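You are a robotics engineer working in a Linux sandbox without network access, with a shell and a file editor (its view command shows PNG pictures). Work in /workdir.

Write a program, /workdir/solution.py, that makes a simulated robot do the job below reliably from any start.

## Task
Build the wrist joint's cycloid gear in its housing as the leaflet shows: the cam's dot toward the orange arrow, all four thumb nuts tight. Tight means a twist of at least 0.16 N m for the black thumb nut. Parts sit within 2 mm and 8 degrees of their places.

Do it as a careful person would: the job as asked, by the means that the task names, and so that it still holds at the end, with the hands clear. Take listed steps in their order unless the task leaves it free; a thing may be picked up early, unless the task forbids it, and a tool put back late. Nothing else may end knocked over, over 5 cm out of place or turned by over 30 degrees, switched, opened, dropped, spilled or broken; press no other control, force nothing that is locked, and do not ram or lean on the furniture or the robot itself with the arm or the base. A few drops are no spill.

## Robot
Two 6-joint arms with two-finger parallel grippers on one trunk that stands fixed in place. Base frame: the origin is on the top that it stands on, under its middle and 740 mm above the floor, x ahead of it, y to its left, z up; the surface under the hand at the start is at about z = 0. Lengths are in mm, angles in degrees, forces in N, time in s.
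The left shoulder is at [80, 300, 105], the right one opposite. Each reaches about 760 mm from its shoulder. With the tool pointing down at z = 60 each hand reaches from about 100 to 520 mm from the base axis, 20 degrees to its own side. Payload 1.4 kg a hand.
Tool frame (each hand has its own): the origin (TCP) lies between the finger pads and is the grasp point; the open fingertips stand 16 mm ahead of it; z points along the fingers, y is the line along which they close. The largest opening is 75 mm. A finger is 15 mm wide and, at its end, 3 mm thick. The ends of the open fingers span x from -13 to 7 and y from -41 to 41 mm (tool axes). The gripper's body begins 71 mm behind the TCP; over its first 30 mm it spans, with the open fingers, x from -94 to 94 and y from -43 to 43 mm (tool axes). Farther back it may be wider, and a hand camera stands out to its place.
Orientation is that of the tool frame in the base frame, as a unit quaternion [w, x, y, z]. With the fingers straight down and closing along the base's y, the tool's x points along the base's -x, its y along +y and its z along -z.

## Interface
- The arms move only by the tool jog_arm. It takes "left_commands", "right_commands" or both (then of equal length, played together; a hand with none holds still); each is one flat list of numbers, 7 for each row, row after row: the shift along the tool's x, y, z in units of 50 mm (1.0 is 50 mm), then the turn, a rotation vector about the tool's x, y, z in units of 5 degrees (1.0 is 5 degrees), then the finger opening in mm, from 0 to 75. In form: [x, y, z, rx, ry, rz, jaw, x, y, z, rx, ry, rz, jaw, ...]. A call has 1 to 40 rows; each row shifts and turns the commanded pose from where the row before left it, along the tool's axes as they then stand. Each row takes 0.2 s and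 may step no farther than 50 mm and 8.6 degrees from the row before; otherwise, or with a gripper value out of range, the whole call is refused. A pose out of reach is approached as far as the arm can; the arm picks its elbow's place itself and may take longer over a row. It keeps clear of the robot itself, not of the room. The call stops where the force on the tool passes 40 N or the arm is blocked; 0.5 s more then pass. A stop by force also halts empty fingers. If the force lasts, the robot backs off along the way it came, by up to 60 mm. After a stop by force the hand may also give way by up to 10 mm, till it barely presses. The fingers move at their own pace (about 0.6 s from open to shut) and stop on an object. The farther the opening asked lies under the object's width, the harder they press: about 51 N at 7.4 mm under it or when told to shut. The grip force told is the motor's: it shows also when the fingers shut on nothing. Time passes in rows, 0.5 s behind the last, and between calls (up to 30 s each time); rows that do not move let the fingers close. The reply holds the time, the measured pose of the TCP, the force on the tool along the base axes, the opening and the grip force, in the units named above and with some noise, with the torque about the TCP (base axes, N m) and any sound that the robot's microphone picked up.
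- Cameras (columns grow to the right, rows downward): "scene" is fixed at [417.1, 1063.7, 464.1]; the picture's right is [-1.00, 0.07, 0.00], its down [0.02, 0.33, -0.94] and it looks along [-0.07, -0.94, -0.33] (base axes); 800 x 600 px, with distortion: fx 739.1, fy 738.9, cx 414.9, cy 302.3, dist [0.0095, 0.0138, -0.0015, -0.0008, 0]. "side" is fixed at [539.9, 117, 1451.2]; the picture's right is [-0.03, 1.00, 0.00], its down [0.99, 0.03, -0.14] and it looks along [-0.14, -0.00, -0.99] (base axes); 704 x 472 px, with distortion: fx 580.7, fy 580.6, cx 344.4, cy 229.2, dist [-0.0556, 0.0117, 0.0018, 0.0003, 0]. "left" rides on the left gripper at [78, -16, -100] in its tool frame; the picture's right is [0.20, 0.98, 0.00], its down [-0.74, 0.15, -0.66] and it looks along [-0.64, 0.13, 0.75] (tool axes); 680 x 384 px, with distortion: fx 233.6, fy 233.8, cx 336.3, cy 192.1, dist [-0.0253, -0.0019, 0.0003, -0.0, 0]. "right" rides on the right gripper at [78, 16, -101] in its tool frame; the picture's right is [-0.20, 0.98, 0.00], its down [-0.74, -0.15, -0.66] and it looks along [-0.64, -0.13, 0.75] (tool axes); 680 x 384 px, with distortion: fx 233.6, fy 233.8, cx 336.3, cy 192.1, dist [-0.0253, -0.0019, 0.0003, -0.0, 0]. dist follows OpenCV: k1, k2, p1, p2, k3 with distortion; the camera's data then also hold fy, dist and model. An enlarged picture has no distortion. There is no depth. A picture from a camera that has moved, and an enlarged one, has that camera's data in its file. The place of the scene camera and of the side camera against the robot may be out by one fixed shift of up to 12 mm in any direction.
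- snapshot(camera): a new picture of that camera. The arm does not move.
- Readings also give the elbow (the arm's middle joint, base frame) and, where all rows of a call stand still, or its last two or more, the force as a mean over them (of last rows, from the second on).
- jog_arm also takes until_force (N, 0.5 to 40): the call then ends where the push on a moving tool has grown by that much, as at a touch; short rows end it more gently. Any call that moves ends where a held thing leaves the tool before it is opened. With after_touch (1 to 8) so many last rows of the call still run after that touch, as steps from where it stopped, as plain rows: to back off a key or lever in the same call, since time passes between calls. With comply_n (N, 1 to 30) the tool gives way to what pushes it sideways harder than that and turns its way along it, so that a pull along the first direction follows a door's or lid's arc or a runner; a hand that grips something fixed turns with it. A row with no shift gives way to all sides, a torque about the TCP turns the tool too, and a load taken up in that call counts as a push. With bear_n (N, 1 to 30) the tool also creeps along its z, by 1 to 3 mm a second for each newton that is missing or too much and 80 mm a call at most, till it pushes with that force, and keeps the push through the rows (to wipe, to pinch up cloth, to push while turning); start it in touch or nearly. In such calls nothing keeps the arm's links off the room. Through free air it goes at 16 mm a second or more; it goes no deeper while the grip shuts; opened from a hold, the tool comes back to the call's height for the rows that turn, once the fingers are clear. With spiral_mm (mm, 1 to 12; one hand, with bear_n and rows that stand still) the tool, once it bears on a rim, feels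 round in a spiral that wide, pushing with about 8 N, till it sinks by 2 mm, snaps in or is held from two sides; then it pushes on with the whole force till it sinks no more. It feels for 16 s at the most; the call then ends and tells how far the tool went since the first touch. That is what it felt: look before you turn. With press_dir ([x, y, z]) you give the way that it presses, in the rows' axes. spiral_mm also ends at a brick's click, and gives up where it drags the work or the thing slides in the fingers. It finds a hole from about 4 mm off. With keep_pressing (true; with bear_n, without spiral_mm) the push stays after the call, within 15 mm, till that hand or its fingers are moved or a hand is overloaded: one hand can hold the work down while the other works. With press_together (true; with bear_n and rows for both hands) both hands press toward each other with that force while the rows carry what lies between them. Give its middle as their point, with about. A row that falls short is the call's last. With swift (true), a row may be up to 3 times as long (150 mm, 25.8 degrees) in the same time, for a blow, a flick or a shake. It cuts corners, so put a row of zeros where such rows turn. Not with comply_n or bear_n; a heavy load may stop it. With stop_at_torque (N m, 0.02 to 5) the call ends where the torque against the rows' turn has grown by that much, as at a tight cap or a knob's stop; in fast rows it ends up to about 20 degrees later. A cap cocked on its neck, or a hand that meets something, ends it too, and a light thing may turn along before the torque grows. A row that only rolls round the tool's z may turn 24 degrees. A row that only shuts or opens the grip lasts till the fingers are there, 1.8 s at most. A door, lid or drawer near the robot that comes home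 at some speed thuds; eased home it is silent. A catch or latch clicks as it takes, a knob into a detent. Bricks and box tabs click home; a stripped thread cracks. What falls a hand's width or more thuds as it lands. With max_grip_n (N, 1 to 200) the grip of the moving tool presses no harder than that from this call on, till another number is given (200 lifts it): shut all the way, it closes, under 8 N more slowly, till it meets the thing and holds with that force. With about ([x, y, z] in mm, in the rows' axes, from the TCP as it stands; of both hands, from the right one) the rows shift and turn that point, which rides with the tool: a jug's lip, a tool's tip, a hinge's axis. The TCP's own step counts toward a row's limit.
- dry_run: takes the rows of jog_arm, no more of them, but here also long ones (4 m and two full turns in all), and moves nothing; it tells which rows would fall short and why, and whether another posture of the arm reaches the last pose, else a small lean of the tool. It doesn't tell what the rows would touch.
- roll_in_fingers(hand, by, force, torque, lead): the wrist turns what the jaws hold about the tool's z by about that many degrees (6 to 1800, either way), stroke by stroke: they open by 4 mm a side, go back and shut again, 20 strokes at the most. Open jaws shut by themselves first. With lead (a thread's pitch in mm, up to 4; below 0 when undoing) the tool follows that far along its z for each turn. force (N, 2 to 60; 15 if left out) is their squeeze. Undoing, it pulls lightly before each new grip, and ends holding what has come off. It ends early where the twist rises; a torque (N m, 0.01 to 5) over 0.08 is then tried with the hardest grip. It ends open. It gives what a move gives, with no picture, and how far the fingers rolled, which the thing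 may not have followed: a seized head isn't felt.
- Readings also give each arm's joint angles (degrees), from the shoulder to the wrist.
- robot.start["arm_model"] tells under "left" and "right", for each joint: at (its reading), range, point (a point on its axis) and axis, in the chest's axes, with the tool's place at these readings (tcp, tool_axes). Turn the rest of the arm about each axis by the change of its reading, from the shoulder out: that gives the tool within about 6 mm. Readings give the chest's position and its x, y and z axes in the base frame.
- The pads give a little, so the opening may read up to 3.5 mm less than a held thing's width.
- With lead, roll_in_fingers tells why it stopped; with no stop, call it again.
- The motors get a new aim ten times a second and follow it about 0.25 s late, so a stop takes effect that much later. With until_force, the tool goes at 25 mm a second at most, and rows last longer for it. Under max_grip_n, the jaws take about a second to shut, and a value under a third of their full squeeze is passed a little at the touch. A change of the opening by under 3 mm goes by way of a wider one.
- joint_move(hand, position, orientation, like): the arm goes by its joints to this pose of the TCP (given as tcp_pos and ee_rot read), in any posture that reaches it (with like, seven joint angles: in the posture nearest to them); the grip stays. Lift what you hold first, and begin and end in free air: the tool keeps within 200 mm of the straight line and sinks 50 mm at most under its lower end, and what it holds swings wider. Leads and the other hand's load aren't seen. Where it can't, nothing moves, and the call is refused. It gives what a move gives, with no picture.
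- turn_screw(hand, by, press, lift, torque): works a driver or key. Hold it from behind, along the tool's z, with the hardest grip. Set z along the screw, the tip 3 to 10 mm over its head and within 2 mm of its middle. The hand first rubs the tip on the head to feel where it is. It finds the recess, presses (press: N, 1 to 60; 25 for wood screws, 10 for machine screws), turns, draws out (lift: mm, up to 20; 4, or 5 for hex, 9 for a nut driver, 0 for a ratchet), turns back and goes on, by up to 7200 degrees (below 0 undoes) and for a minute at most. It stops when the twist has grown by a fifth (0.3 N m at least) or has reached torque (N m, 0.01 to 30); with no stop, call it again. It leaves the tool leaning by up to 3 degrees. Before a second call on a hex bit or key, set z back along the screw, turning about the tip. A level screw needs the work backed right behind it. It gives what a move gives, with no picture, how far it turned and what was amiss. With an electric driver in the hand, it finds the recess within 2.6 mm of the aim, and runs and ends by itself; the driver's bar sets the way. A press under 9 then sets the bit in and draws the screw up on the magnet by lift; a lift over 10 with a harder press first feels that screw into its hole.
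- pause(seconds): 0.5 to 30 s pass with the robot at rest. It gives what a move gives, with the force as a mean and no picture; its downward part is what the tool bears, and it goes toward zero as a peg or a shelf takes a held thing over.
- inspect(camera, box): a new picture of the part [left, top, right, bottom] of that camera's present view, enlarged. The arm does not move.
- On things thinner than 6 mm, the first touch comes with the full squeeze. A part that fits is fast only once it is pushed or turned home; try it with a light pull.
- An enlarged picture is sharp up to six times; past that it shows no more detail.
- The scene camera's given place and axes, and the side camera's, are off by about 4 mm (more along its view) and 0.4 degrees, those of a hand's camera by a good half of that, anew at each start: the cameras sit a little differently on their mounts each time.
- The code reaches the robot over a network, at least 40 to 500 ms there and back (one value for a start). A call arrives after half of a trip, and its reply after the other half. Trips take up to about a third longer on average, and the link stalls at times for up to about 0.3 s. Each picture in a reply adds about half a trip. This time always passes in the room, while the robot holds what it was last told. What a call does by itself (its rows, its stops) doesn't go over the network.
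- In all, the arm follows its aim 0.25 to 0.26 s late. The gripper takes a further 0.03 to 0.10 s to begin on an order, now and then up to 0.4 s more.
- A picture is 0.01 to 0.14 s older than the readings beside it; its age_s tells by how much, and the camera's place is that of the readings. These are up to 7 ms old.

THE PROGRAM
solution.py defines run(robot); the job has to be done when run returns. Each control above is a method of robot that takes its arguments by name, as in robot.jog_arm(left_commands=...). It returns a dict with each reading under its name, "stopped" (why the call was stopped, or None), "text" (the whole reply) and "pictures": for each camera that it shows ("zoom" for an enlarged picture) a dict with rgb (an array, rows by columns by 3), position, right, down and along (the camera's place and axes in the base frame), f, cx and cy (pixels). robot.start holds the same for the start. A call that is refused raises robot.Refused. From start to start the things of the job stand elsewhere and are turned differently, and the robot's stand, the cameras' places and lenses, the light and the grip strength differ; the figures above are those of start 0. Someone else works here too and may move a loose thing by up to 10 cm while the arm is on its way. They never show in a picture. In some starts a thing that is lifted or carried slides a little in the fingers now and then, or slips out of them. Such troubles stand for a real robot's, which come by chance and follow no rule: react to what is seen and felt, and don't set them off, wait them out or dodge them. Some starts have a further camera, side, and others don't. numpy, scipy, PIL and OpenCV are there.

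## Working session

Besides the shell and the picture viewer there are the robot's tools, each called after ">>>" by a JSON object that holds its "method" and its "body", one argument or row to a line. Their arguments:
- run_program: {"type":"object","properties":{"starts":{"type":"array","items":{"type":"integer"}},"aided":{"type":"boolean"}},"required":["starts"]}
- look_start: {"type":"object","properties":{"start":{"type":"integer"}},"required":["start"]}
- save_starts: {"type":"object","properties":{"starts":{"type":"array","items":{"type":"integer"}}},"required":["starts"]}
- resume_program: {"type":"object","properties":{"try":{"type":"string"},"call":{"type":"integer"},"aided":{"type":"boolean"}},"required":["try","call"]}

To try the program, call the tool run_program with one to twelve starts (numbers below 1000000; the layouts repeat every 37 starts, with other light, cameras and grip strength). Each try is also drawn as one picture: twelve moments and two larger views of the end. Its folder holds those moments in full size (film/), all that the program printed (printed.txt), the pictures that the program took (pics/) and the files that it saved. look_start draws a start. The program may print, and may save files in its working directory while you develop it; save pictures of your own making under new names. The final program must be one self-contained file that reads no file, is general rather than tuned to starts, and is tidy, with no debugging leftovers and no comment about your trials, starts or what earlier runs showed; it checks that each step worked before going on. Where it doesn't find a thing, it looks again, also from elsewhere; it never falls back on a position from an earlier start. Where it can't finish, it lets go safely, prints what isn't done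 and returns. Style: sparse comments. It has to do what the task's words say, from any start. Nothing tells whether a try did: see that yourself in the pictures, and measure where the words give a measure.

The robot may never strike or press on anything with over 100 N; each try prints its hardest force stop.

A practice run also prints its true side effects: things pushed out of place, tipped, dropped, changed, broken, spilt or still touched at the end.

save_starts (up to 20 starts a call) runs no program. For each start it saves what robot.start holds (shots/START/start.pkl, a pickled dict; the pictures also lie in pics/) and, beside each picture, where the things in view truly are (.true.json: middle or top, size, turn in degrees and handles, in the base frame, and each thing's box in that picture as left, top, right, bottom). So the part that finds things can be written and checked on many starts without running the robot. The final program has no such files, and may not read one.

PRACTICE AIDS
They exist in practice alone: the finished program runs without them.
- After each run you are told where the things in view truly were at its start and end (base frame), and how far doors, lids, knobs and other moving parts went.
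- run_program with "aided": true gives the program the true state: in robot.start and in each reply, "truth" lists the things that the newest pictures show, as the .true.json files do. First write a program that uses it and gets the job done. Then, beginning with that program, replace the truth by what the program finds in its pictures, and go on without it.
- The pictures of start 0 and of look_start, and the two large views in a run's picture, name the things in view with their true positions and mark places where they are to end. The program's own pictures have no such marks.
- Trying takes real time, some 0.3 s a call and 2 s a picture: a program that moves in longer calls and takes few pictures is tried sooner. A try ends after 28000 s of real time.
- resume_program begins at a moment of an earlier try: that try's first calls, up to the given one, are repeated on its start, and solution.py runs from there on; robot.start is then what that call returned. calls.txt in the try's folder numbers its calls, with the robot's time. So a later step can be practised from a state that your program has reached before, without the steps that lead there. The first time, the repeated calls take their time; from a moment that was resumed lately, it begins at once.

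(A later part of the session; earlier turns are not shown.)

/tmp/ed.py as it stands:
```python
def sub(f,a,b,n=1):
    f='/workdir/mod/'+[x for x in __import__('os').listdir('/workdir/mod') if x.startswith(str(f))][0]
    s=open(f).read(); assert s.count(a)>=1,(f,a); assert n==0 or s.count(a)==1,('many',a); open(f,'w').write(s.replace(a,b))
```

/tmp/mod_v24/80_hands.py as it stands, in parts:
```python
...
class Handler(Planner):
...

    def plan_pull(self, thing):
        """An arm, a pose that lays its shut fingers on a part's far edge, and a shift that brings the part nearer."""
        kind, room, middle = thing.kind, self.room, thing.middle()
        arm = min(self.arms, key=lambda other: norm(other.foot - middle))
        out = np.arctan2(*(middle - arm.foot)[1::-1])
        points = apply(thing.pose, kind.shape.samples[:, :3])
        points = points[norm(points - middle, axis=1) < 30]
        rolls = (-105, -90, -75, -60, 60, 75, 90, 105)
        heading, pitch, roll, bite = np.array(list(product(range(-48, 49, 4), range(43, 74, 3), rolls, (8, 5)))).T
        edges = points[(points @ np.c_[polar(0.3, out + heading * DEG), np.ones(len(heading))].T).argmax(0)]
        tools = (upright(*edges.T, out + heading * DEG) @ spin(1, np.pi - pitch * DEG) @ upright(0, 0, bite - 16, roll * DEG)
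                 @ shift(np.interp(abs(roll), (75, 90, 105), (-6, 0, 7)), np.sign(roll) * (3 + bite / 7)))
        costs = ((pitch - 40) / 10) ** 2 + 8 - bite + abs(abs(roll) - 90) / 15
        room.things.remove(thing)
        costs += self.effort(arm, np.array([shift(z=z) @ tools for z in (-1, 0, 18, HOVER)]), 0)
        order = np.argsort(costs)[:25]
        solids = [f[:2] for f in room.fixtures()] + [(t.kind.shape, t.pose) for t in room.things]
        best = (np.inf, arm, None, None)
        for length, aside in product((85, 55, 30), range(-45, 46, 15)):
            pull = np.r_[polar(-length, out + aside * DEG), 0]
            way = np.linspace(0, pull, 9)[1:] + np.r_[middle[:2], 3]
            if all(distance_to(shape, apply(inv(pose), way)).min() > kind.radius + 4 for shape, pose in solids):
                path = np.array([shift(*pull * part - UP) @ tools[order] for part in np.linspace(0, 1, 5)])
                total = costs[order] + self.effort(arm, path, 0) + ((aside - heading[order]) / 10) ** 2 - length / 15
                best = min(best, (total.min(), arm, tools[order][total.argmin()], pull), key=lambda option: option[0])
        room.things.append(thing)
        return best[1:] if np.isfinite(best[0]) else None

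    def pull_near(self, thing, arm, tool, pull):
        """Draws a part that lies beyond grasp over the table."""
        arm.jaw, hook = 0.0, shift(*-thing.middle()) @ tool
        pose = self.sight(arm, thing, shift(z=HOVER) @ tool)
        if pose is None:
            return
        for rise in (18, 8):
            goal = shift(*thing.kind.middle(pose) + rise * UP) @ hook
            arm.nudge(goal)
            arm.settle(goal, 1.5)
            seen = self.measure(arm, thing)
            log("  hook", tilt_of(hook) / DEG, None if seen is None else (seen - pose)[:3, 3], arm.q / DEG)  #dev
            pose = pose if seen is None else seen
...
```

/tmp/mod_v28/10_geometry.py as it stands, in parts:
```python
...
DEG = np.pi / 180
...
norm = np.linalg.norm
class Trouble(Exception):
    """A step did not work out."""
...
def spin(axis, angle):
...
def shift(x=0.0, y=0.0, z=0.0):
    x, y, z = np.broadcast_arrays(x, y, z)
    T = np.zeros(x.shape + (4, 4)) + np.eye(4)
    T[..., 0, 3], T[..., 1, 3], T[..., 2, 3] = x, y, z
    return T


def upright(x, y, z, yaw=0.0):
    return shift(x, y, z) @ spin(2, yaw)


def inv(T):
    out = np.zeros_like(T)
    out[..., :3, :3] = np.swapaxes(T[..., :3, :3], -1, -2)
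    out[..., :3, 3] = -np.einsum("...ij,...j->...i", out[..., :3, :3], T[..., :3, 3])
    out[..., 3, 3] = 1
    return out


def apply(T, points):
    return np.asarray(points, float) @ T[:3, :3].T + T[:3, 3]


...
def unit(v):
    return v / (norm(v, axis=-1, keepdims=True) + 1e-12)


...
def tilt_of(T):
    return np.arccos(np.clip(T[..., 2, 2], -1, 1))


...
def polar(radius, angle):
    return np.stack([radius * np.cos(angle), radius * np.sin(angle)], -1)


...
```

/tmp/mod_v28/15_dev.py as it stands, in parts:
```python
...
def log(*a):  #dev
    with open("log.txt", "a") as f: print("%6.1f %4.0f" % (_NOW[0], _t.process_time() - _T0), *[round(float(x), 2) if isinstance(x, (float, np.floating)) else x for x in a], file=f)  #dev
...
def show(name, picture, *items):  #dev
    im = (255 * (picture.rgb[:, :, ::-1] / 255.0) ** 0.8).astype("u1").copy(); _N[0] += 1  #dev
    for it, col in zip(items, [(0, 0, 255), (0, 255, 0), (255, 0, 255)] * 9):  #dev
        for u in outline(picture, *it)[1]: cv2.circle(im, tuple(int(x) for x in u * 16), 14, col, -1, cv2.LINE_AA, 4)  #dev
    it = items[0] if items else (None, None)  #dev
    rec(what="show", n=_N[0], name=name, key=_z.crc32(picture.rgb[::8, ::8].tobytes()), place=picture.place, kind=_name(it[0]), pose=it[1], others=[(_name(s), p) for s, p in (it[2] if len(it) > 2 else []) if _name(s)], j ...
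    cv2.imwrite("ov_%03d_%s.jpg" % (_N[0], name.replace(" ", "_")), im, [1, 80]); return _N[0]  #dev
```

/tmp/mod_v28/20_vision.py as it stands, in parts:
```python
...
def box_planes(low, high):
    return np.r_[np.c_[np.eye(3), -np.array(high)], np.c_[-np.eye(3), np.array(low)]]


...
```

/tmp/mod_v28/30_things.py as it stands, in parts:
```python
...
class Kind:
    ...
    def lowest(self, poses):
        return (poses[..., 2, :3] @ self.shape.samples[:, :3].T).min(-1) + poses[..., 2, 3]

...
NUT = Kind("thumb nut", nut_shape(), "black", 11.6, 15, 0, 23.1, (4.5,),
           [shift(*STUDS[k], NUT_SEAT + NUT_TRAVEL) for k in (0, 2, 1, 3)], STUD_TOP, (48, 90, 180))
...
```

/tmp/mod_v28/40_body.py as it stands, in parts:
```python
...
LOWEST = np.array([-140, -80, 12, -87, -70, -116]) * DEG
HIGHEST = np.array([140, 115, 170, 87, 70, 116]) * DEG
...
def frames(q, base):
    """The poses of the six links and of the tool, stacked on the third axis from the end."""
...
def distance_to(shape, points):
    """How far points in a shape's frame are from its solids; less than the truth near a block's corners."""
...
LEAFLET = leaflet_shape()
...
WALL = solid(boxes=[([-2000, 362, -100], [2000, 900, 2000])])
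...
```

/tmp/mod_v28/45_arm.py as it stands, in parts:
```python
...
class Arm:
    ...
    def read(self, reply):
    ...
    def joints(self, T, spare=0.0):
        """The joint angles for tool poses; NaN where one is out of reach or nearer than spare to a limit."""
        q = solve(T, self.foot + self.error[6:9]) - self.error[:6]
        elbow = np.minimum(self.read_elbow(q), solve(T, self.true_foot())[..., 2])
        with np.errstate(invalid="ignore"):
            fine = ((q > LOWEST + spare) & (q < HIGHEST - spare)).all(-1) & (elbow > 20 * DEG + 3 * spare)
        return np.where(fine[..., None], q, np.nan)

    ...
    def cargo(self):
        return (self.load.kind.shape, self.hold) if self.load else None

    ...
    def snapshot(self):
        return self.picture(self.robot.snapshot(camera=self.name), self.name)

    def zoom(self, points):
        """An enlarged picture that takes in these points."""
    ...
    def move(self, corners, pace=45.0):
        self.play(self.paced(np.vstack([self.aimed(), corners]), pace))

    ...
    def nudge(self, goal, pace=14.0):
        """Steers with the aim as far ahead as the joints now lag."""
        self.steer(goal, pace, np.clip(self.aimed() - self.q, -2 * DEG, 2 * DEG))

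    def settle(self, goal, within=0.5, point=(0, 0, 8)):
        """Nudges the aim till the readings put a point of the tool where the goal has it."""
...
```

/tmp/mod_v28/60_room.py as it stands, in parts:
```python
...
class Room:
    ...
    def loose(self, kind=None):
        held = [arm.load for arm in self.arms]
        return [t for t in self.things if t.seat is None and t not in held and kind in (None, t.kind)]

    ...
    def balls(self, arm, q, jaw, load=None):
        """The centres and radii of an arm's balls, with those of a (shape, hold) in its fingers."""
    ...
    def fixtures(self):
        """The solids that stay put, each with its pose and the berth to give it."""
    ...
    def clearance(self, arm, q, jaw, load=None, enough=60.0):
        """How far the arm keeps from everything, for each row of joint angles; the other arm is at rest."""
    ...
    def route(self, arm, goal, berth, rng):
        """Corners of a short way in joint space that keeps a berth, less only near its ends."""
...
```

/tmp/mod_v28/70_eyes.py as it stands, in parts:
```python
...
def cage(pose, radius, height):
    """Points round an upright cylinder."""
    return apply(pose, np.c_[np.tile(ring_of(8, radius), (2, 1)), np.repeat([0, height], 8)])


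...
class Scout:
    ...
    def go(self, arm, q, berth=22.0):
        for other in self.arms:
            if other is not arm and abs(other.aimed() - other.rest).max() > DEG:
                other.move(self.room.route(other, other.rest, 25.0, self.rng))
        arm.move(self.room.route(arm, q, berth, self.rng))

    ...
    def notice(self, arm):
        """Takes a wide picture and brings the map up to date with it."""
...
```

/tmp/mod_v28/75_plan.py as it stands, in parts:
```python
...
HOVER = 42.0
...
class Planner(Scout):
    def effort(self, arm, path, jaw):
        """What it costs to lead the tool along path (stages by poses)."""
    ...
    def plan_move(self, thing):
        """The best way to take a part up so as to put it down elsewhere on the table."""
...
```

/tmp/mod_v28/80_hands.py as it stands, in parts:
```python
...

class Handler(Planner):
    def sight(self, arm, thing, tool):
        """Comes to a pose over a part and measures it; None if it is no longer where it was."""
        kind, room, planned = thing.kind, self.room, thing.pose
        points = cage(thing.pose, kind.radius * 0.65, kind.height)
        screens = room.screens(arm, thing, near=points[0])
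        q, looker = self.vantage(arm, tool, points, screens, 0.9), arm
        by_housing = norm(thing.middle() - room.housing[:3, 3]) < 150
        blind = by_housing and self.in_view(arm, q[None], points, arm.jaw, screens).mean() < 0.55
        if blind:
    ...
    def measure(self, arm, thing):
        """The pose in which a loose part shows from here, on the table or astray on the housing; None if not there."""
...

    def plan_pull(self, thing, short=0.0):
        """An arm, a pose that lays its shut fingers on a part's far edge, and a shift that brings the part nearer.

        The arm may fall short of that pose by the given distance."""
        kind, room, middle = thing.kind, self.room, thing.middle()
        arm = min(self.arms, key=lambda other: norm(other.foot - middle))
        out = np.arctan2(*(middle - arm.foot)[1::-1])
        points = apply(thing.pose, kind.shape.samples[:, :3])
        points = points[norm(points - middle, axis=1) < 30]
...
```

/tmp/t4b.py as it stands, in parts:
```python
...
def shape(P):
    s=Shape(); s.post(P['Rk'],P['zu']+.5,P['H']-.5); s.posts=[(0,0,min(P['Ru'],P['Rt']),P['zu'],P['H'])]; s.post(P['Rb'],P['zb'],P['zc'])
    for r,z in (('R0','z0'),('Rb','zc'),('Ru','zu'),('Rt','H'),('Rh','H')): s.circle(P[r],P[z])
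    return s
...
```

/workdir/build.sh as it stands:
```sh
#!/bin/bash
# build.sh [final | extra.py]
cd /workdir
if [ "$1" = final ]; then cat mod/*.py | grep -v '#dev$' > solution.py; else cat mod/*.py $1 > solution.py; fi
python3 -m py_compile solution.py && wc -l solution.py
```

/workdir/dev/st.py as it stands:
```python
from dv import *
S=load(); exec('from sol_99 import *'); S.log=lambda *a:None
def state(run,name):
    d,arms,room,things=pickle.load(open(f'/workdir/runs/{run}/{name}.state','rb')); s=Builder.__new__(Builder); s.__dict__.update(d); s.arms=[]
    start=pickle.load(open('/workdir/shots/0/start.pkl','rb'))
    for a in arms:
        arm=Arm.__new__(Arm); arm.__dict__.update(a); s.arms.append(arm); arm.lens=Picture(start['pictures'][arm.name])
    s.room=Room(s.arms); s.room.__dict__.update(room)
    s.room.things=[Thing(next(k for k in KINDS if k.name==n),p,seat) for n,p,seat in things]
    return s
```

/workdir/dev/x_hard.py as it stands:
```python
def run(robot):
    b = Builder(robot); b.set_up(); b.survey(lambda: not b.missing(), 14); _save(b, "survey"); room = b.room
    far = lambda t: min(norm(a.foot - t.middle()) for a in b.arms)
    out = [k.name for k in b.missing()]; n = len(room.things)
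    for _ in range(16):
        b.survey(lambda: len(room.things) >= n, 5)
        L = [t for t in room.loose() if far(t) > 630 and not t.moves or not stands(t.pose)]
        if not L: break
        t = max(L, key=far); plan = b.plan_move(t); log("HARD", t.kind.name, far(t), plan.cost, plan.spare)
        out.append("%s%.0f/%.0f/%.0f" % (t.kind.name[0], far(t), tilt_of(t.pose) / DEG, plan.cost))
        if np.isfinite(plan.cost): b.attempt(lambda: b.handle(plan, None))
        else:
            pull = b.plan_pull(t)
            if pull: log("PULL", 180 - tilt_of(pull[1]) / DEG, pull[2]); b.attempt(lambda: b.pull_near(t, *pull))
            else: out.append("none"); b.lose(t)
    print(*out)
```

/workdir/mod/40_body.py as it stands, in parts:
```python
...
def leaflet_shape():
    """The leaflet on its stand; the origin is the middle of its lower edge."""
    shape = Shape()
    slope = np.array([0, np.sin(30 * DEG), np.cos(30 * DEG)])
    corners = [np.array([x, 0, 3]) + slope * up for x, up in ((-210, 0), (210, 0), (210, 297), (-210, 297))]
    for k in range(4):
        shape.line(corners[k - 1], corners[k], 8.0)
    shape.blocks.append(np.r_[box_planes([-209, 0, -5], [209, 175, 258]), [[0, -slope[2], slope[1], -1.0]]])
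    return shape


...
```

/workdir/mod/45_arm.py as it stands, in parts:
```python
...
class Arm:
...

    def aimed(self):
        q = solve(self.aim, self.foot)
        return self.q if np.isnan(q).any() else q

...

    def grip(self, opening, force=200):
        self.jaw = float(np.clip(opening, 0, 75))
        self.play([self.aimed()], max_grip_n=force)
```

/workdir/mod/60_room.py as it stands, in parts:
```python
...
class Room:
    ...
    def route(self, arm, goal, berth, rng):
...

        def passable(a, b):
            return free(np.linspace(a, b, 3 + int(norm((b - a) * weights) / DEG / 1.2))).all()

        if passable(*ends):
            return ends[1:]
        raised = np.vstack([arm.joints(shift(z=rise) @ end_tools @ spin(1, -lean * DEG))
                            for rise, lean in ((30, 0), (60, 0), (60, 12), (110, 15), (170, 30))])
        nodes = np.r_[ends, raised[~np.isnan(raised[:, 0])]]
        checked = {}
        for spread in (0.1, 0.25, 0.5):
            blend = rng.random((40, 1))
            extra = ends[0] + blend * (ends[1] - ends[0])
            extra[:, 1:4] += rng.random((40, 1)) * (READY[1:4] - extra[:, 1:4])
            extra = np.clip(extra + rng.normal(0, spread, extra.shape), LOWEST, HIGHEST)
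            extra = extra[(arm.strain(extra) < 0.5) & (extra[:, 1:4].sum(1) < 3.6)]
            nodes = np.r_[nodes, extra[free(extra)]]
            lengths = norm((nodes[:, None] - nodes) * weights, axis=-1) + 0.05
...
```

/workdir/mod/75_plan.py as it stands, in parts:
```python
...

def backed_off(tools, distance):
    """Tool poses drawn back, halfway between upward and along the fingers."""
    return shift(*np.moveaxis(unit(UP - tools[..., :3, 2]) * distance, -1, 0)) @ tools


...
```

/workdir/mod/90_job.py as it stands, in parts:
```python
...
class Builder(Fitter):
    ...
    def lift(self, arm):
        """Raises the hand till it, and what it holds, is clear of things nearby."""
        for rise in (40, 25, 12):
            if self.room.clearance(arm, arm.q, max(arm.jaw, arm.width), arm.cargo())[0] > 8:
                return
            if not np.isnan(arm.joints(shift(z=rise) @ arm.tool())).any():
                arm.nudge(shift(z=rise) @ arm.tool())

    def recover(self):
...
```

```bash
cd /workdir && cat > /tmp/e2.py <<'EOF'
import sys; sys.path.insert(0,'/tmp')
from ed import sub
sub(40, '''    shape.blocks.append(np.r_[box_planes([-209, 0, -5], [209, 175, 258]), [[0, -slope[2], slope[1], -1.0]]])
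''', '''    face, back = [0, -slope[2], slope[1], -1.0], [0, slope[2], -slope[1], -5.0]
    shape.blocks += [np.r_[box_planes([-209, 0, -5], [209, 175, 258]), [face, back]],
                     np.r_[box_planes([-110, 0, -5], [110, 175, 258]), [face]], box_planes([-209, 0, -5], [209, 175, 3])]
''')
sub(45, '''    def aimed(self):
''', '''    def swing(self, angles):
        """How the hand moves as the first joint turns."""
        foot = shift(*self.foot + self.error[6:9])
        return foot @ spin(2, angles) @ inv(foot)

    def aimed(self):
''')
sub(60, '''        nodes = np.r_[ends, raised[~np.isnan(raised[:, 0])]]
''', '''        swung = np.vstack([ends + [turn * DEG, 0, 0, 0, 0, 0] for turn in (-8, 8)]).clip(LOWEST, HIGHEST)
        nodes = np.r_[ends, raised[~np.isnan(raised[:, 0])], swung]
''')
sub(90, '''        for rise in (40, 25, 12):
            if self.room.clearance(arm, arm.q, max(arm.jaw, arm.width), arm.cargo())[0] > 8:
                return
            if not np.isnan(arm.joints(shift(z=rise) @ arm.tool())).any():
                arm.nudge(shift(z=rise) @ arm.tool())
''', '''        def gap(q):
            return self.room.clearance(arm, q, max(arm.jaw, arm.width), arm.cargo())[0]

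        for rise in (40, 25, 12):
            if gap(arm.q) > 8:
                return
            raised = arm.joints(shift(z=rise) @ arm.tool())
            if not np.isnan(raised).any() and gap(raised) > min(gap(arm.q) - 2, 2):
                arm.nudge(shift(z=rise) @ arm.tool())
''')
s=open('/workdir/mod/80_hands.py').read()
i=s.index('    def plan_pull(')
s=s[:i]+'''    def plan_pull(self, thing):
        """A way to drag a part that lies beyond grasp nearer, or else sideways out of a nook; None if there is none.

        That is an arm, a pose that lays its shut fingers on the part, and the motions of the way in and of the drag."""
        kind, room, middle = thing.kind, self.room, thing.middle()
        arm = min(self.arms, key=lambda other: norm(other.foot - middle))
        out = np.arctan2(*(middle - arm.foot)[1::-1])
        tools, heading, unsuited = hooks(thing, out)

        def stages(length):
            return np.linspace(0, length, 1 + round(length / (0.75 * kind.radius)))

        pulls = [(shift(*polar(-stages(length), out + aside * DEG).T), ((aside - heading) / 10) ** 2 - length / 15)
                 for length, aside in product((85, 55, 30), range(-45, 46, 15))]
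        ways = [(short, shift(z=[HOVER, 18, 8]), pulls) for short in (0, 6, 12, 18)]
        for side in np.array([-1, 1]) / norm(middle - arm.foot):
            way_in = arm.swing(side * np.array([65, 45, 0, 0])) @ shift(z=[12, 10, 10, 7])
            ways.append((0, way_in, [(arm.swing(side * stages(60)), -0.8 * unsuited)]))
        room.things.remove(thing)
        solids = [f[:2] for f in room.fixtures()] + [(t.kind.shape, t.pose) for t in room.things]
        best = (np.inf, None)
        for short, way_in, drags in ways:
            reached = shift(*polar(-short, out)) @ tools
            costs = unsuited + self.effort(arm, np.r_[shift(z=[-1, 0]), way_in][:, None] @ reached, 0)
            order = np.argsort(costs)[:25]
            for drag, extra in drags:
                track = drag[1:, :3] @ np.r_[middle[:2], 3, 1]
                if all(distance_to(shape, apply(inv(pose), track)).min() > kind.radius + 4 for shape, pose in solids):
                    total = (costs + extra)[order] + self.effort(arm, shift(z=-1) @ drag[:, None] @ reached[order], 0)
                    best = min(best, (total.min(), (arm, tools[order[total.argmin()]], way_in, drag)), key=lambda b: b[0])
            if best[1]:
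                break
        room.things.append(thing)
        return best[1]

    def pull_near(self, thing, arm, tool, way_in, drag):
        """Draws a part that lies beyond grasp over the table."""
        arm.jaw, hook = 0.0, shift(*-thing.middle()) @ tool
        shortfalls = np.outer(np.arange(0, 25, 1.5), unit((arm.foot - thing.middle()) * (1, 1, 0)))

        def laid_on(part, rises=(-6, way_in[1, 2, 3])):
            """The fingers on the part's far edge, or as near to that as the arm gets."""
            tools = shift(*(thing.kind.middle(part) + shortfalls).T) @ hook
            return tools[np.isnan(arm.joints(shift(z=rises)[:, None] @ tools)).any((0, 2)).argmin()]

        door = way_in[0] @ laid_on(thing.pose, way_in[:1, 2, 3])
        pose = self.sight(arm, thing, door)
        if pose is None:
            return
        try:
            for lead in way_in[1:]:
                arm.nudge(lead @ laid_on(pose))
                arm.settle(lead @ laid_on(pose), 1.5)
                seen = self.measure(arm, thing)
                log("  hook", tilt_of(hook) / DEG, None if seen is None else (seen - pose)[:3, 3], arm.q / DEG, arm.force, self.room.clearance(arm, arm.q, 0), show("hook", arm.snapshot(), (LEAFLET, self.room.leaflet if self.room.leaflet is not None else np.eye(4))))  #dev
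                pose = pose if seen is None else seen
            log("  short", (laid_on(pose) - shift(*thing.kind.middle(pose)) @ hook)[:3, 3])  #dev
            self.drag_along(arm, thing, pose, laid_on(pose), drag)
        finally:
            arm.nudge(shift(z=(way_in[1] @ tool - arm.tool())[2, 3]) @ arm.tool())
            arm.nudge(door)
        self.notice(arm)

    def drag_along(self, arm, thing, pose, tool, drag):
        """Presses lightly on a part and moves the hand, for as long as the part is seen to follow."""
        arm.settle(shift(z=4) @ tool, 1.0)
        path = arm.joints(shift(z=-6) @ drag @ tool)
        if np.isnan(path).any():
            raise Trouble(f"the {thing.kind.name} is out of reach")
        path += arm.aimed() - arm.q
        arm.move(path[:1], 4)
        log("  press", (arm.tool() - tool)[:3, 3], arm.force, show("press", arm.zoom(cage(pose, 30, 20))))  #dev
        start = shift(z=-thing.kind.lowest(pose)) @ pose
        for q in path[1:]:
            arm.move([q], 5)
            thing.pose = shift(*(arm.tool() - tool)[:2, 3]) @ start
            seen = self.measure(arm, thing)
            log("  pulled", (arm.tool() - tool)[:3, 3], arm.force, None if seen is None else ((seen - thing.pose)[:3, 3], tilt_of(seen) / DEG))  #dev
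            if seen is not None and norm((thing.kind.middle(seen) - thing.middle())[:2]) > 6:
                thing.pose = shift(z=-thing.kind.lowest(seen)) @ seen
                return

'''
open('/workdir/mod/80_hands.py','w').write(s)
sub(75, '''def backed_off(''', '''def hooks(thing, out):
    """Tool poses that lay the shut fingers on a part's far edge, their headings beside out and how ill each suits."""
    points = apply(thing.pose, thing.kind.shape.samples[:, :3])
    points = points[norm(points - thing.middle(), axis=1) < 30]
    rolls = (-105, -90, -75, -60, 60, 75, 90, 105)
    heading, pitch, roll, bite = np.array(list(product(range(-48, 49, 4), range(43, 74, 3), rolls, (8, 5)))).T
    edges = points[(points @ np.c_[polar(0.3, out + heading * DEG), np.ones(len(heading))].T).argmax(0)]
    tools = (upright(*edges.T, out + heading * DEG) @ spin(1, np.pi - pitch * DEG) @ upright(0, 0, bite - 16, roll * DEG)
             @ shift(np.interp(abs(roll), (75, 90, 105), (-6, 0, 7)), np.sign(roll) * (3 + bite / 7)))
    return tools, heading, ((pitch - 40) / 10) ** 2 + 8 - bite + abs(abs(roll) - 90) / 15


def backed_off(''')
EOF
python3 /tmp/e2.py && cat > /tmp/t12.py <<'EOF'
import sys; sys.path.insert(0,'/workdir/dev')
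from st import *
for name in ('cover','survey'):
  s=state('027_start133',name)
  t=max(s.room.loose(NUT),key=lambda t:t.pose[0,3]); arm=s.arms[1]
  print(name,t.middle())
  for k in range(8):
    t0=time.time(); p=s.plan_pull(t)
    if not p: print('none'); break
    arm,tool,way,drag=p; s.room.things.remove(t)
    print(len(way),len(drag),180-tilt_of(tool)/DEG,arm.joints(tool)/DEG,(drag[-1]@tool-tool)[:3,3],'short?', s.room.clearance(arm,np.nan_to_num(arm.joints(way@tool)),0).round(),s.room.clearance(arm,np.nan_to_num(arm.joints(drag@tool)),0).round(),round(time.time()-t0,1))
    s.room.things.append(t); arm.jaw=0; arm.width=0
    if len(way)>3:
        door=arm.joints(way[0]@tool); 
        for a,b in ((arm.rest,door),(door,arm.rest)):
            arm.aim=frames(a,arm.foot)[6]; arm.q=a
            try: print('   route',(s.room.route(arm,b,22,s.rng)/DEG).round().tolist())
            except Trouble as e: print('  ',e)
    t.pose=drag[min(2,len(drag)-1)]@t.pose
    if s.plan_move(t).cost<99: print('graspable'); break
EOF
python3 /tmp/t12.py
```

```text
cover [ 779.11 -119.84    7.5 ]
4 8 70.0 [  9.88  70.32  49.56 -13.74  -4.21  76.41] [ 11.64 -58.06   0.  ] short? [7. 5. 5. 5.] [3. 6. 7. 7. 7. 7. 7. 7.] 2.6
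   no free way for the right arm
   no free way for the right arm
4 8 70.0 [ 10.61  68.1   54.06 -16.     5.22  79.84] [ 10.25 -58.26   0.  ] short? [14. 10.  4.  4.] [4. 7. 7. 7. 7. 7. 7. 7.] 2.4
   no free way for the right arm
   no free way for the right arm
3 4 70.0 [  9.26  69.15  52.08 -15.08   5.18  79.83] [-22.48 -19.86   0.  ] short? [ 4.  6. 11.] [6. 6. 3. 1.] 1.4
4 8 67.00000000000001 [  8.35  64.28  59.1  -14.22   4.96  80.04] [  8.03 -58.87   0.  ] short? [2. 7. 4. 4.] [4. 7. 3. 8. 6. 5. 5. 5.] 4.4
   route [[-5.0, 63.0, 59.0, -13.0, 5.0, 80.0], [3.0, 63.0, 59.0, -13.0, 5.0, 80.0]]
   route [[-5.0, 63.0, 59.0, -13.0, 5.0, 80.0], [10.0, -20.0, 65.0, 85.0, 0.0, 0.0]]
3 4 58.000000000000014 [ 10.25  66.06  49.83   3.88  17.4  104.16] [-17.49 -24.37   0.  ] short? [3. 8. 8.] [8. 8. 6. 7.] 2.5
3 7 58.000000000000014 [   5.17   63.49   53.97    6.14  -29.33 -107.72] [-32.95 -44.04   0.  ] short? [6. 4. 4.] [ 4.  6.  7.  7.  7.  9. 11.] 2.7
3 7 58.000000000000014 [   4.01   59.57   61.66    2.41  -29.4  -107.78] [-43.85 -33.2    0.  ] short? [12.  8.  6.] [ 6.  7.  8.  9. 10. 10.  9.] 3.3
graspable
survey [ 779.11 -119.84    7.5 ]
4 8 70.0 [  9.88  70.32  49.56 -13.74  -4.21  76.41] [ 11.64 -58.06   0.  ] short? [7. 5. 5. 5.] [3. 6. 7. 7. 7. 7. 7. 7.] 2.3
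   no free way for the right arm
   no free way for the right arm
4 8 70.0 [ 10.61  68.1   54.06 -16.     5.22  79.84] [ 10.25 -58.26   0.  ] short? [14. 10.  4.  4.] [4. 7. 7. 7. 7. 7. 7. 7.] 2.4
   no free way for the right arm
   no free way for the right arm
3 4 70.0 [  9.26  69.15  52.08 -15.08   5.18  79.83] [-22.48 -19.86   0.  ] short? [ 4.  6. 11.] [6. 6. 3. 1.] 1.3
4 8 67.00000000000001 [  8.35  64.28  59.1  -14.22   4.96  80.04] [  8.03 -58.87   0.  ] short? [2. 7. 4. 4.] [4. 7. 3. 8. 6. 5. 5. 5.] 5.0
   route [[-5.0, 63.0, 59.0, -13.0, 5.0, 80.0], [3.0, 63.0, 59.0, -13.0, 5.0, 80.0]]
   route [[-5.0, 63.0, 59.0, -13.0, 5.0, 80.0], [10.0, -20.0, 65.0, 85.0, 0.0, 0.0]]
3 4 58.000000000000014 [ 10.25  66.06  49.83   3.88  17.4  104.16] [-17.49 -24.37   0.  ] short? [3. 8. 8.] [8. 8. 6. 7.] 2.6
3 7 58.000000000000014 [   5.17   63.49   53.97    6.14  -29.33 -107.72] [-32.95 -44.04   0.  ] short? [6. 4. 4.] [ 4.  6.  7.  7.  7.  9. 11.] 2.6
3 7 58.000000000000014 [   4.01   59.57   61.66    2.41  -29.4  -107.78] [-43.85 -33.2    0.  ] short? [12.  8.  6.] [ 6.  7.  8.  9. 10. 10.  9.] 2.6
graspable
```

```bash
cd /workdir && cat > /tmp/e3.py <<'EOF'
import sys; sys.path.insert(0,'/tmp')
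from ed import sub
sub(60, '''        swung = np.vstack([ends + [turn * DEG, 0, 0, 0, 0, 0] for turn in (-8, 8)]).clip(LOWEST, HIGHEST)
        nodes = np.r_[ends, raised[~np.isnan(raised[:, 0])], swung]
''', '''        swung = np.vstack([ends + np.array([turn, -rise, 0, 0, 0, 0]) * DEG for turn, rise in product((-8, 8), (1.5, 12))])
        nodes = np.r_[ends, raised[~np.isnan(raised[:, 0])], swung.clip(LOWEST, HIGHEST)]
''')
EOF
python3 /tmp/e3.py; python3 /tmp/t12.py | head -14
```

```text
cover [ 779.11 -119.84    7.5 ]
4 8 70.0 [  9.88  70.32  49.56 -13.74  -4.21  76.41] [ 11.64 -58.06   0.  ] short? [7. 5. 5. 5.] [3. 6. 7. 7. 7. 7. 7. 7.] 2.8
   no free way for the right arm
   no free way for the right arm
4 8 70.0 [ 10.61  68.1   54.06 -16.     5.22  79.84] [ 10.25 -58.26   0.  ] short? [14. 10.  4.  4.] [4. 7. 7. 7. 7. 7. 7. 7.] 2.6
   no free way for the right arm
   no free way for the right arm
3 4 70.0 [  9.26  69.15  52.08 -15.08   5.18  79.83] [-22.48 -19.86   0.  ] short? [ 4.  6. 11.] [6. 6. 3. 1.] 1.4
4 8 67.00000000000001 [  8.35  64.28  59.1  -14.22   4.96  80.04] [  8.03 -58.87   0.  ] short? [2. 7. 4. 4.] [4. 7. 3. 8. 6. 5. 5. 5.] 5.7
   route [[-5.0, 62.0, 59.0, -13.0, 5.0, 80.0], [3.0, 63.0, 59.0, -13.0, 5.0, 80.0]]
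   route [[-5.0, 62.0, 59.0, -13.0, 5.0, 80.0], [10.0, -20.0, 65.0, 85.0, 0.0, 0.0]]
3 4 58.000000000000014 [ 10.25  66.06  49.83   3.88  17.4  104.16] [-17.49 -24.37   0.  ] short? [3. 8. 8.] [8. 8. 6. 7.] 2.6
3 7 58.000000000000014 [   5.17   63.49   53.97    6.14  -29.33 -107.72] [-32.95 -44.04   0.  ] short? [6. 4. 4.] [ 4.  6.  7.  7.  7.  9. 11.] 3.0
3 7 58.000000000000014 [   4.01   59.57   61.66    2.41  -29.4  -107.78] [-43.85 -33.2    0.  ] short? [12.  8.  6.] [ 6.  7.  8.  9. 10. 10.  9.] 3.5
```

```bash
cd /workdir && cat > /tmp/t13.py <<'EOF'
import sys; sys.path.insert(0,'/workdir/dev')
from st import *
s=state('027_start133','cover')
t=max(s.room.loose(NUT),key=lambda t:t.pose[0,3]); arm=s.arms[1]
for k in range(2):
    arm,tool,way,drag=s.plan_pull(t); door=arm.joints(way[0]@tool)
    for rise in (0,1.5):
        q=door+np.linspace(0,1,12)[:,None]*np.array([-8,-rise,0,0,0,0])*DEG
        print(s.room.clearance(arm,q,0).round())
    cen,rad,link=s.room.balls(arm,q,0)
    for nm,sh,po in [('leaf',LEAFLET,s.room.leaflet),('wall',WALL,s.room.housing)]+[(x.kind.name,x.kind.shape,x.pose) for x in s.room.loose()]:
        d=np.array([(distance_to(sh,apply(inv(po),c))-rad).min() for c in cen])
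        if d.min()<30: print(nm,d.round())
    t.pose=drag[2]@t.pose
EOF
python3 /tmp/t13.py
```

```text
[ 7.  7.  8.  4.  1.  6.  9.  9. 10. 12. 16. 19.]
[ 7.  7.  6.  2. -1.  6. 13. 18. 21. 24. 28. 33.]
leaf [ 8.  8.  7.  3.  0.  7. 14. 21. 28. 35. 41. 48.]
thumb nut [23. 22. 22. 22. 19. 17. 17. 18. 21. 24. 28. 33.]
[14. 14. 16. 13. 10.  9.  8.  8. 10. 13. 17. 19.]
[14. 14. 15. 11. 10. 16. 16. 18. 20. 24. 28. 34.]
leaf [15. 15. 16. 12. 11. 18. 25. 32. 39. 45. 52. 59.]
thumb nut [18. 18. 19. 19. 17. 16. 16. 18. 20. 24. 28. 34.]
```

```bash
cd /workdir && cat > /tmp/e4.py <<'EOF'
import sys; sys.path.insert(0,'/tmp')
from ed import sub
sub(80, '''            way_in = arm.swing(side * np.array([65, 45, 0, 0])) @ shift(z=[12, 10, 10, 7])
''', '''            way_in = arm.swing(side * SIDLE[:, 0]) @ shift(z=SIDLE[:, 1])
''')
sub(80, '''class Handler(Planner):
''', '''# How the hand sidles up to a part that it cannot come down on: how far aside and how high.
SIDLE = np.array([(150, 25), (125, 8), (105, 5), (85, 5), (65, 7), (45, 10), (0, 10), (0, 7)])


class Handler(Planner):
''')
s=open('/workdir/mod/80_hands.py').read()
i=s.index('    def pull_near(');j=s.index('    def drag_along(')
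s=s[:i]+'''    def pull_near(self, thing, arm, tool, way_in, drag):
        """Draws a part that lies beyond grasp over the table, and leaves by the way it came."""
        arm.jaw, hook = 0.0, shift(*-thing.middle()) @ tool
        shortfalls = np.outer(np.arange(0, 25, 1.5), unit((arm.foot - thing.middle()) * (1, 1, 0)))

        def laid_on(part, rises=(-6, way_in[-2, 2, 3])):
            """The fingers on the part's far edge, or as near to that as the arm gets."""
            tools = shift(*(thing.kind.middle(part) + shortfalls).T) @ hook
            return tools[np.isnan(arm.joints(shift(z=rises)[:, None] @ tools)).any((0, 2)).argmin()]

        passage = way_in[:-2] @ laid_on(thing.pose, way_in[:-2, 2, 3])
        self.go(arm, arm.joints(passage[0]))
        try:
            arm.follow(passage[1:])
            pose = self.sight(arm, thing, passage[-1])
            if pose is None:
                return
            for lead in way_in[-2:]:
                arm.follow([lead @ laid_on(pose)])
                seen = self.measure(arm, thing)
                log("  hook", tilt_of(hook) / DEG, None if seen is None else (seen - pose)[:3, 3], arm.q / DEG, arm.force, self.room.clearance(arm, arm.q, 0), show("hook", arm.snapshot(), (LEAFLET, self.room.leaflet if self.room.leaflet is not None else np.eye(4))))  #dev
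                pose = pose if seen is None else seen
            log("  short", (laid_on(pose) - shift(*thing.kind.middle(pose)) @ hook)[:3, 3])  #dev
            self.drag_along(arm, thing, pose, laid_on(pose), drag)
            arm.nudge(shift(z=(passage[-1] - arm.tool())[2, 3]) @ arm.tool())
            self.notice(arm)
        finally:
            arm.follow(passage[-2::-1])

'''+s[j:]
open('/workdir/mod/80_hands.py','w').write(s)
sub(45, '''    def grip(self''', '''    def follow(self, goals):
        for goal in goals:
            self.nudge(goal)
            self.settle(goal, 1.5)
            log("   follow", (self.tool() - goal)[:3, 3], self.force, (self.aimed() - self.q) / DEG)  #dev

    def grip(self''')
EOF
python3 /tmp/e4.py; python3 -c "
import numpy as np
a=np.arange(1); print(a[-2::-1], a[1:])"; sed -i "s/for name in ('cover','survey')/for name in ('cover',)/" /tmp/t12.py; python3 /tmp/t12.py
```

```text
[] []
cover [ 779.11 -119.84    7.5 ]
8 8 70.0 [  9.88  70.32  49.56 -13.74  -4.21  76.41] [ 11.64 -58.06   0.  ] short? [23.  6.  3. 11. 10.  5.  5.  5.] [3. 6. 7. 7. 7. 7. 7. 7.] 2.4
   route [[-2.0, 65.0, 41.0, 0.0, -4.0, 76.0], [-2.0, 68.0, 49.0, -10.0, -4.0, 76.0]]
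   route [[-2.0, 65.0, 41.0, 0.0, -4.0, 76.0], [10.0, -20.0, 65.0, 85.0, 0.0, 0.0]]
8 8 70.0 [ 10.61  68.1   54.06 -16.     5.22  79.84] [ 10.25 -58.26   0.  ] short? [23.  5.  6.  9. 13. 10.  4.  4.] [4. 7. 7. 7. 7. 7. 7. 7.] 2.2
   route [[-1.0, 62.0, 47.0, -2.0, 5.0, 80.0], [-1.0, 66.0, 53.0, -13.0, 5.0, 80.0]]
   route [[-1.0, 62.0, 47.0, -2.0, 5.0, 80.0], [10.0, -20.0, 65.0, 85.0, 0.0, 0.0]]
3 4 70.0 [  9.26  69.15  52.08 -15.08   5.18  79.83] [-22.48 -19.86   0.  ] short? [ 4.  6. 11.] [6. 6. 3. 1.] 1.3
8 8 63.999999999999986 [ 8.31 65.03 54.86 -7.72  4.81 80.27] [  8.03 -58.91   0.  ] short? [38. 14.  6.  6.  3.  9.  4.  5.] [ 6.  6.  3. 10.  8.  7.  9.  9.] 5.4
   route [[-4.0, 63.0, 53.0, -4.0, 5.0, 80.0]]
   route [[10.0, -20.0, 65.0, 85.0, 0.0, 0.0]]
3 4 58.000000000000014 [ 10.25  66.06  49.83   3.88  17.4  104.16] [-17.49 -24.37   0.  ] short? [3. 8. 8.] [8. 8. 6. 7.] 2.0
3 7 58.000000000000014 [   5.17   63.49   53.97    6.14  -29.33 -107.72] [-32.95 -44.04   0.  ] short? [6. 4. 4.] [ 4.  6.  7.  7.  7.  9. 11.] 2.7
3 7 58.000000000000014 [   4.01   59.57   61.66    2.41  -29.4  -107.78] [-43.85 -33.2    0.  ] short? [12.  8.  6.] [ 6.  7.  8.  9. 10. 10.  9.] 3.5
graspable
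```

```bash
cd /workdir && sed -i 's/180 - tilt_of(pull\[1\]) \/ DEG, pull\[2\])/180 - tilt_of(pull[1]) \/ DEG, len(pull[2]), (pull[3][-1] @ pull[1] - pull[1])[:2, 3])/' dev/x_hard.py && grep -n PULL dev/x_hard.py && ./build.sh dev/x_hard.py && python3 -c "import solution"
```

```text
14:            if pull: log("PULL", 180 - tilt_of(pull[1]) / DEG, len(pull[2]), (pull[3][-1] @ pull[1] - pull[1])[:2, 3]); b.attempt(lambda: b.pull_near(t, *pull))
2449 solution.py
```

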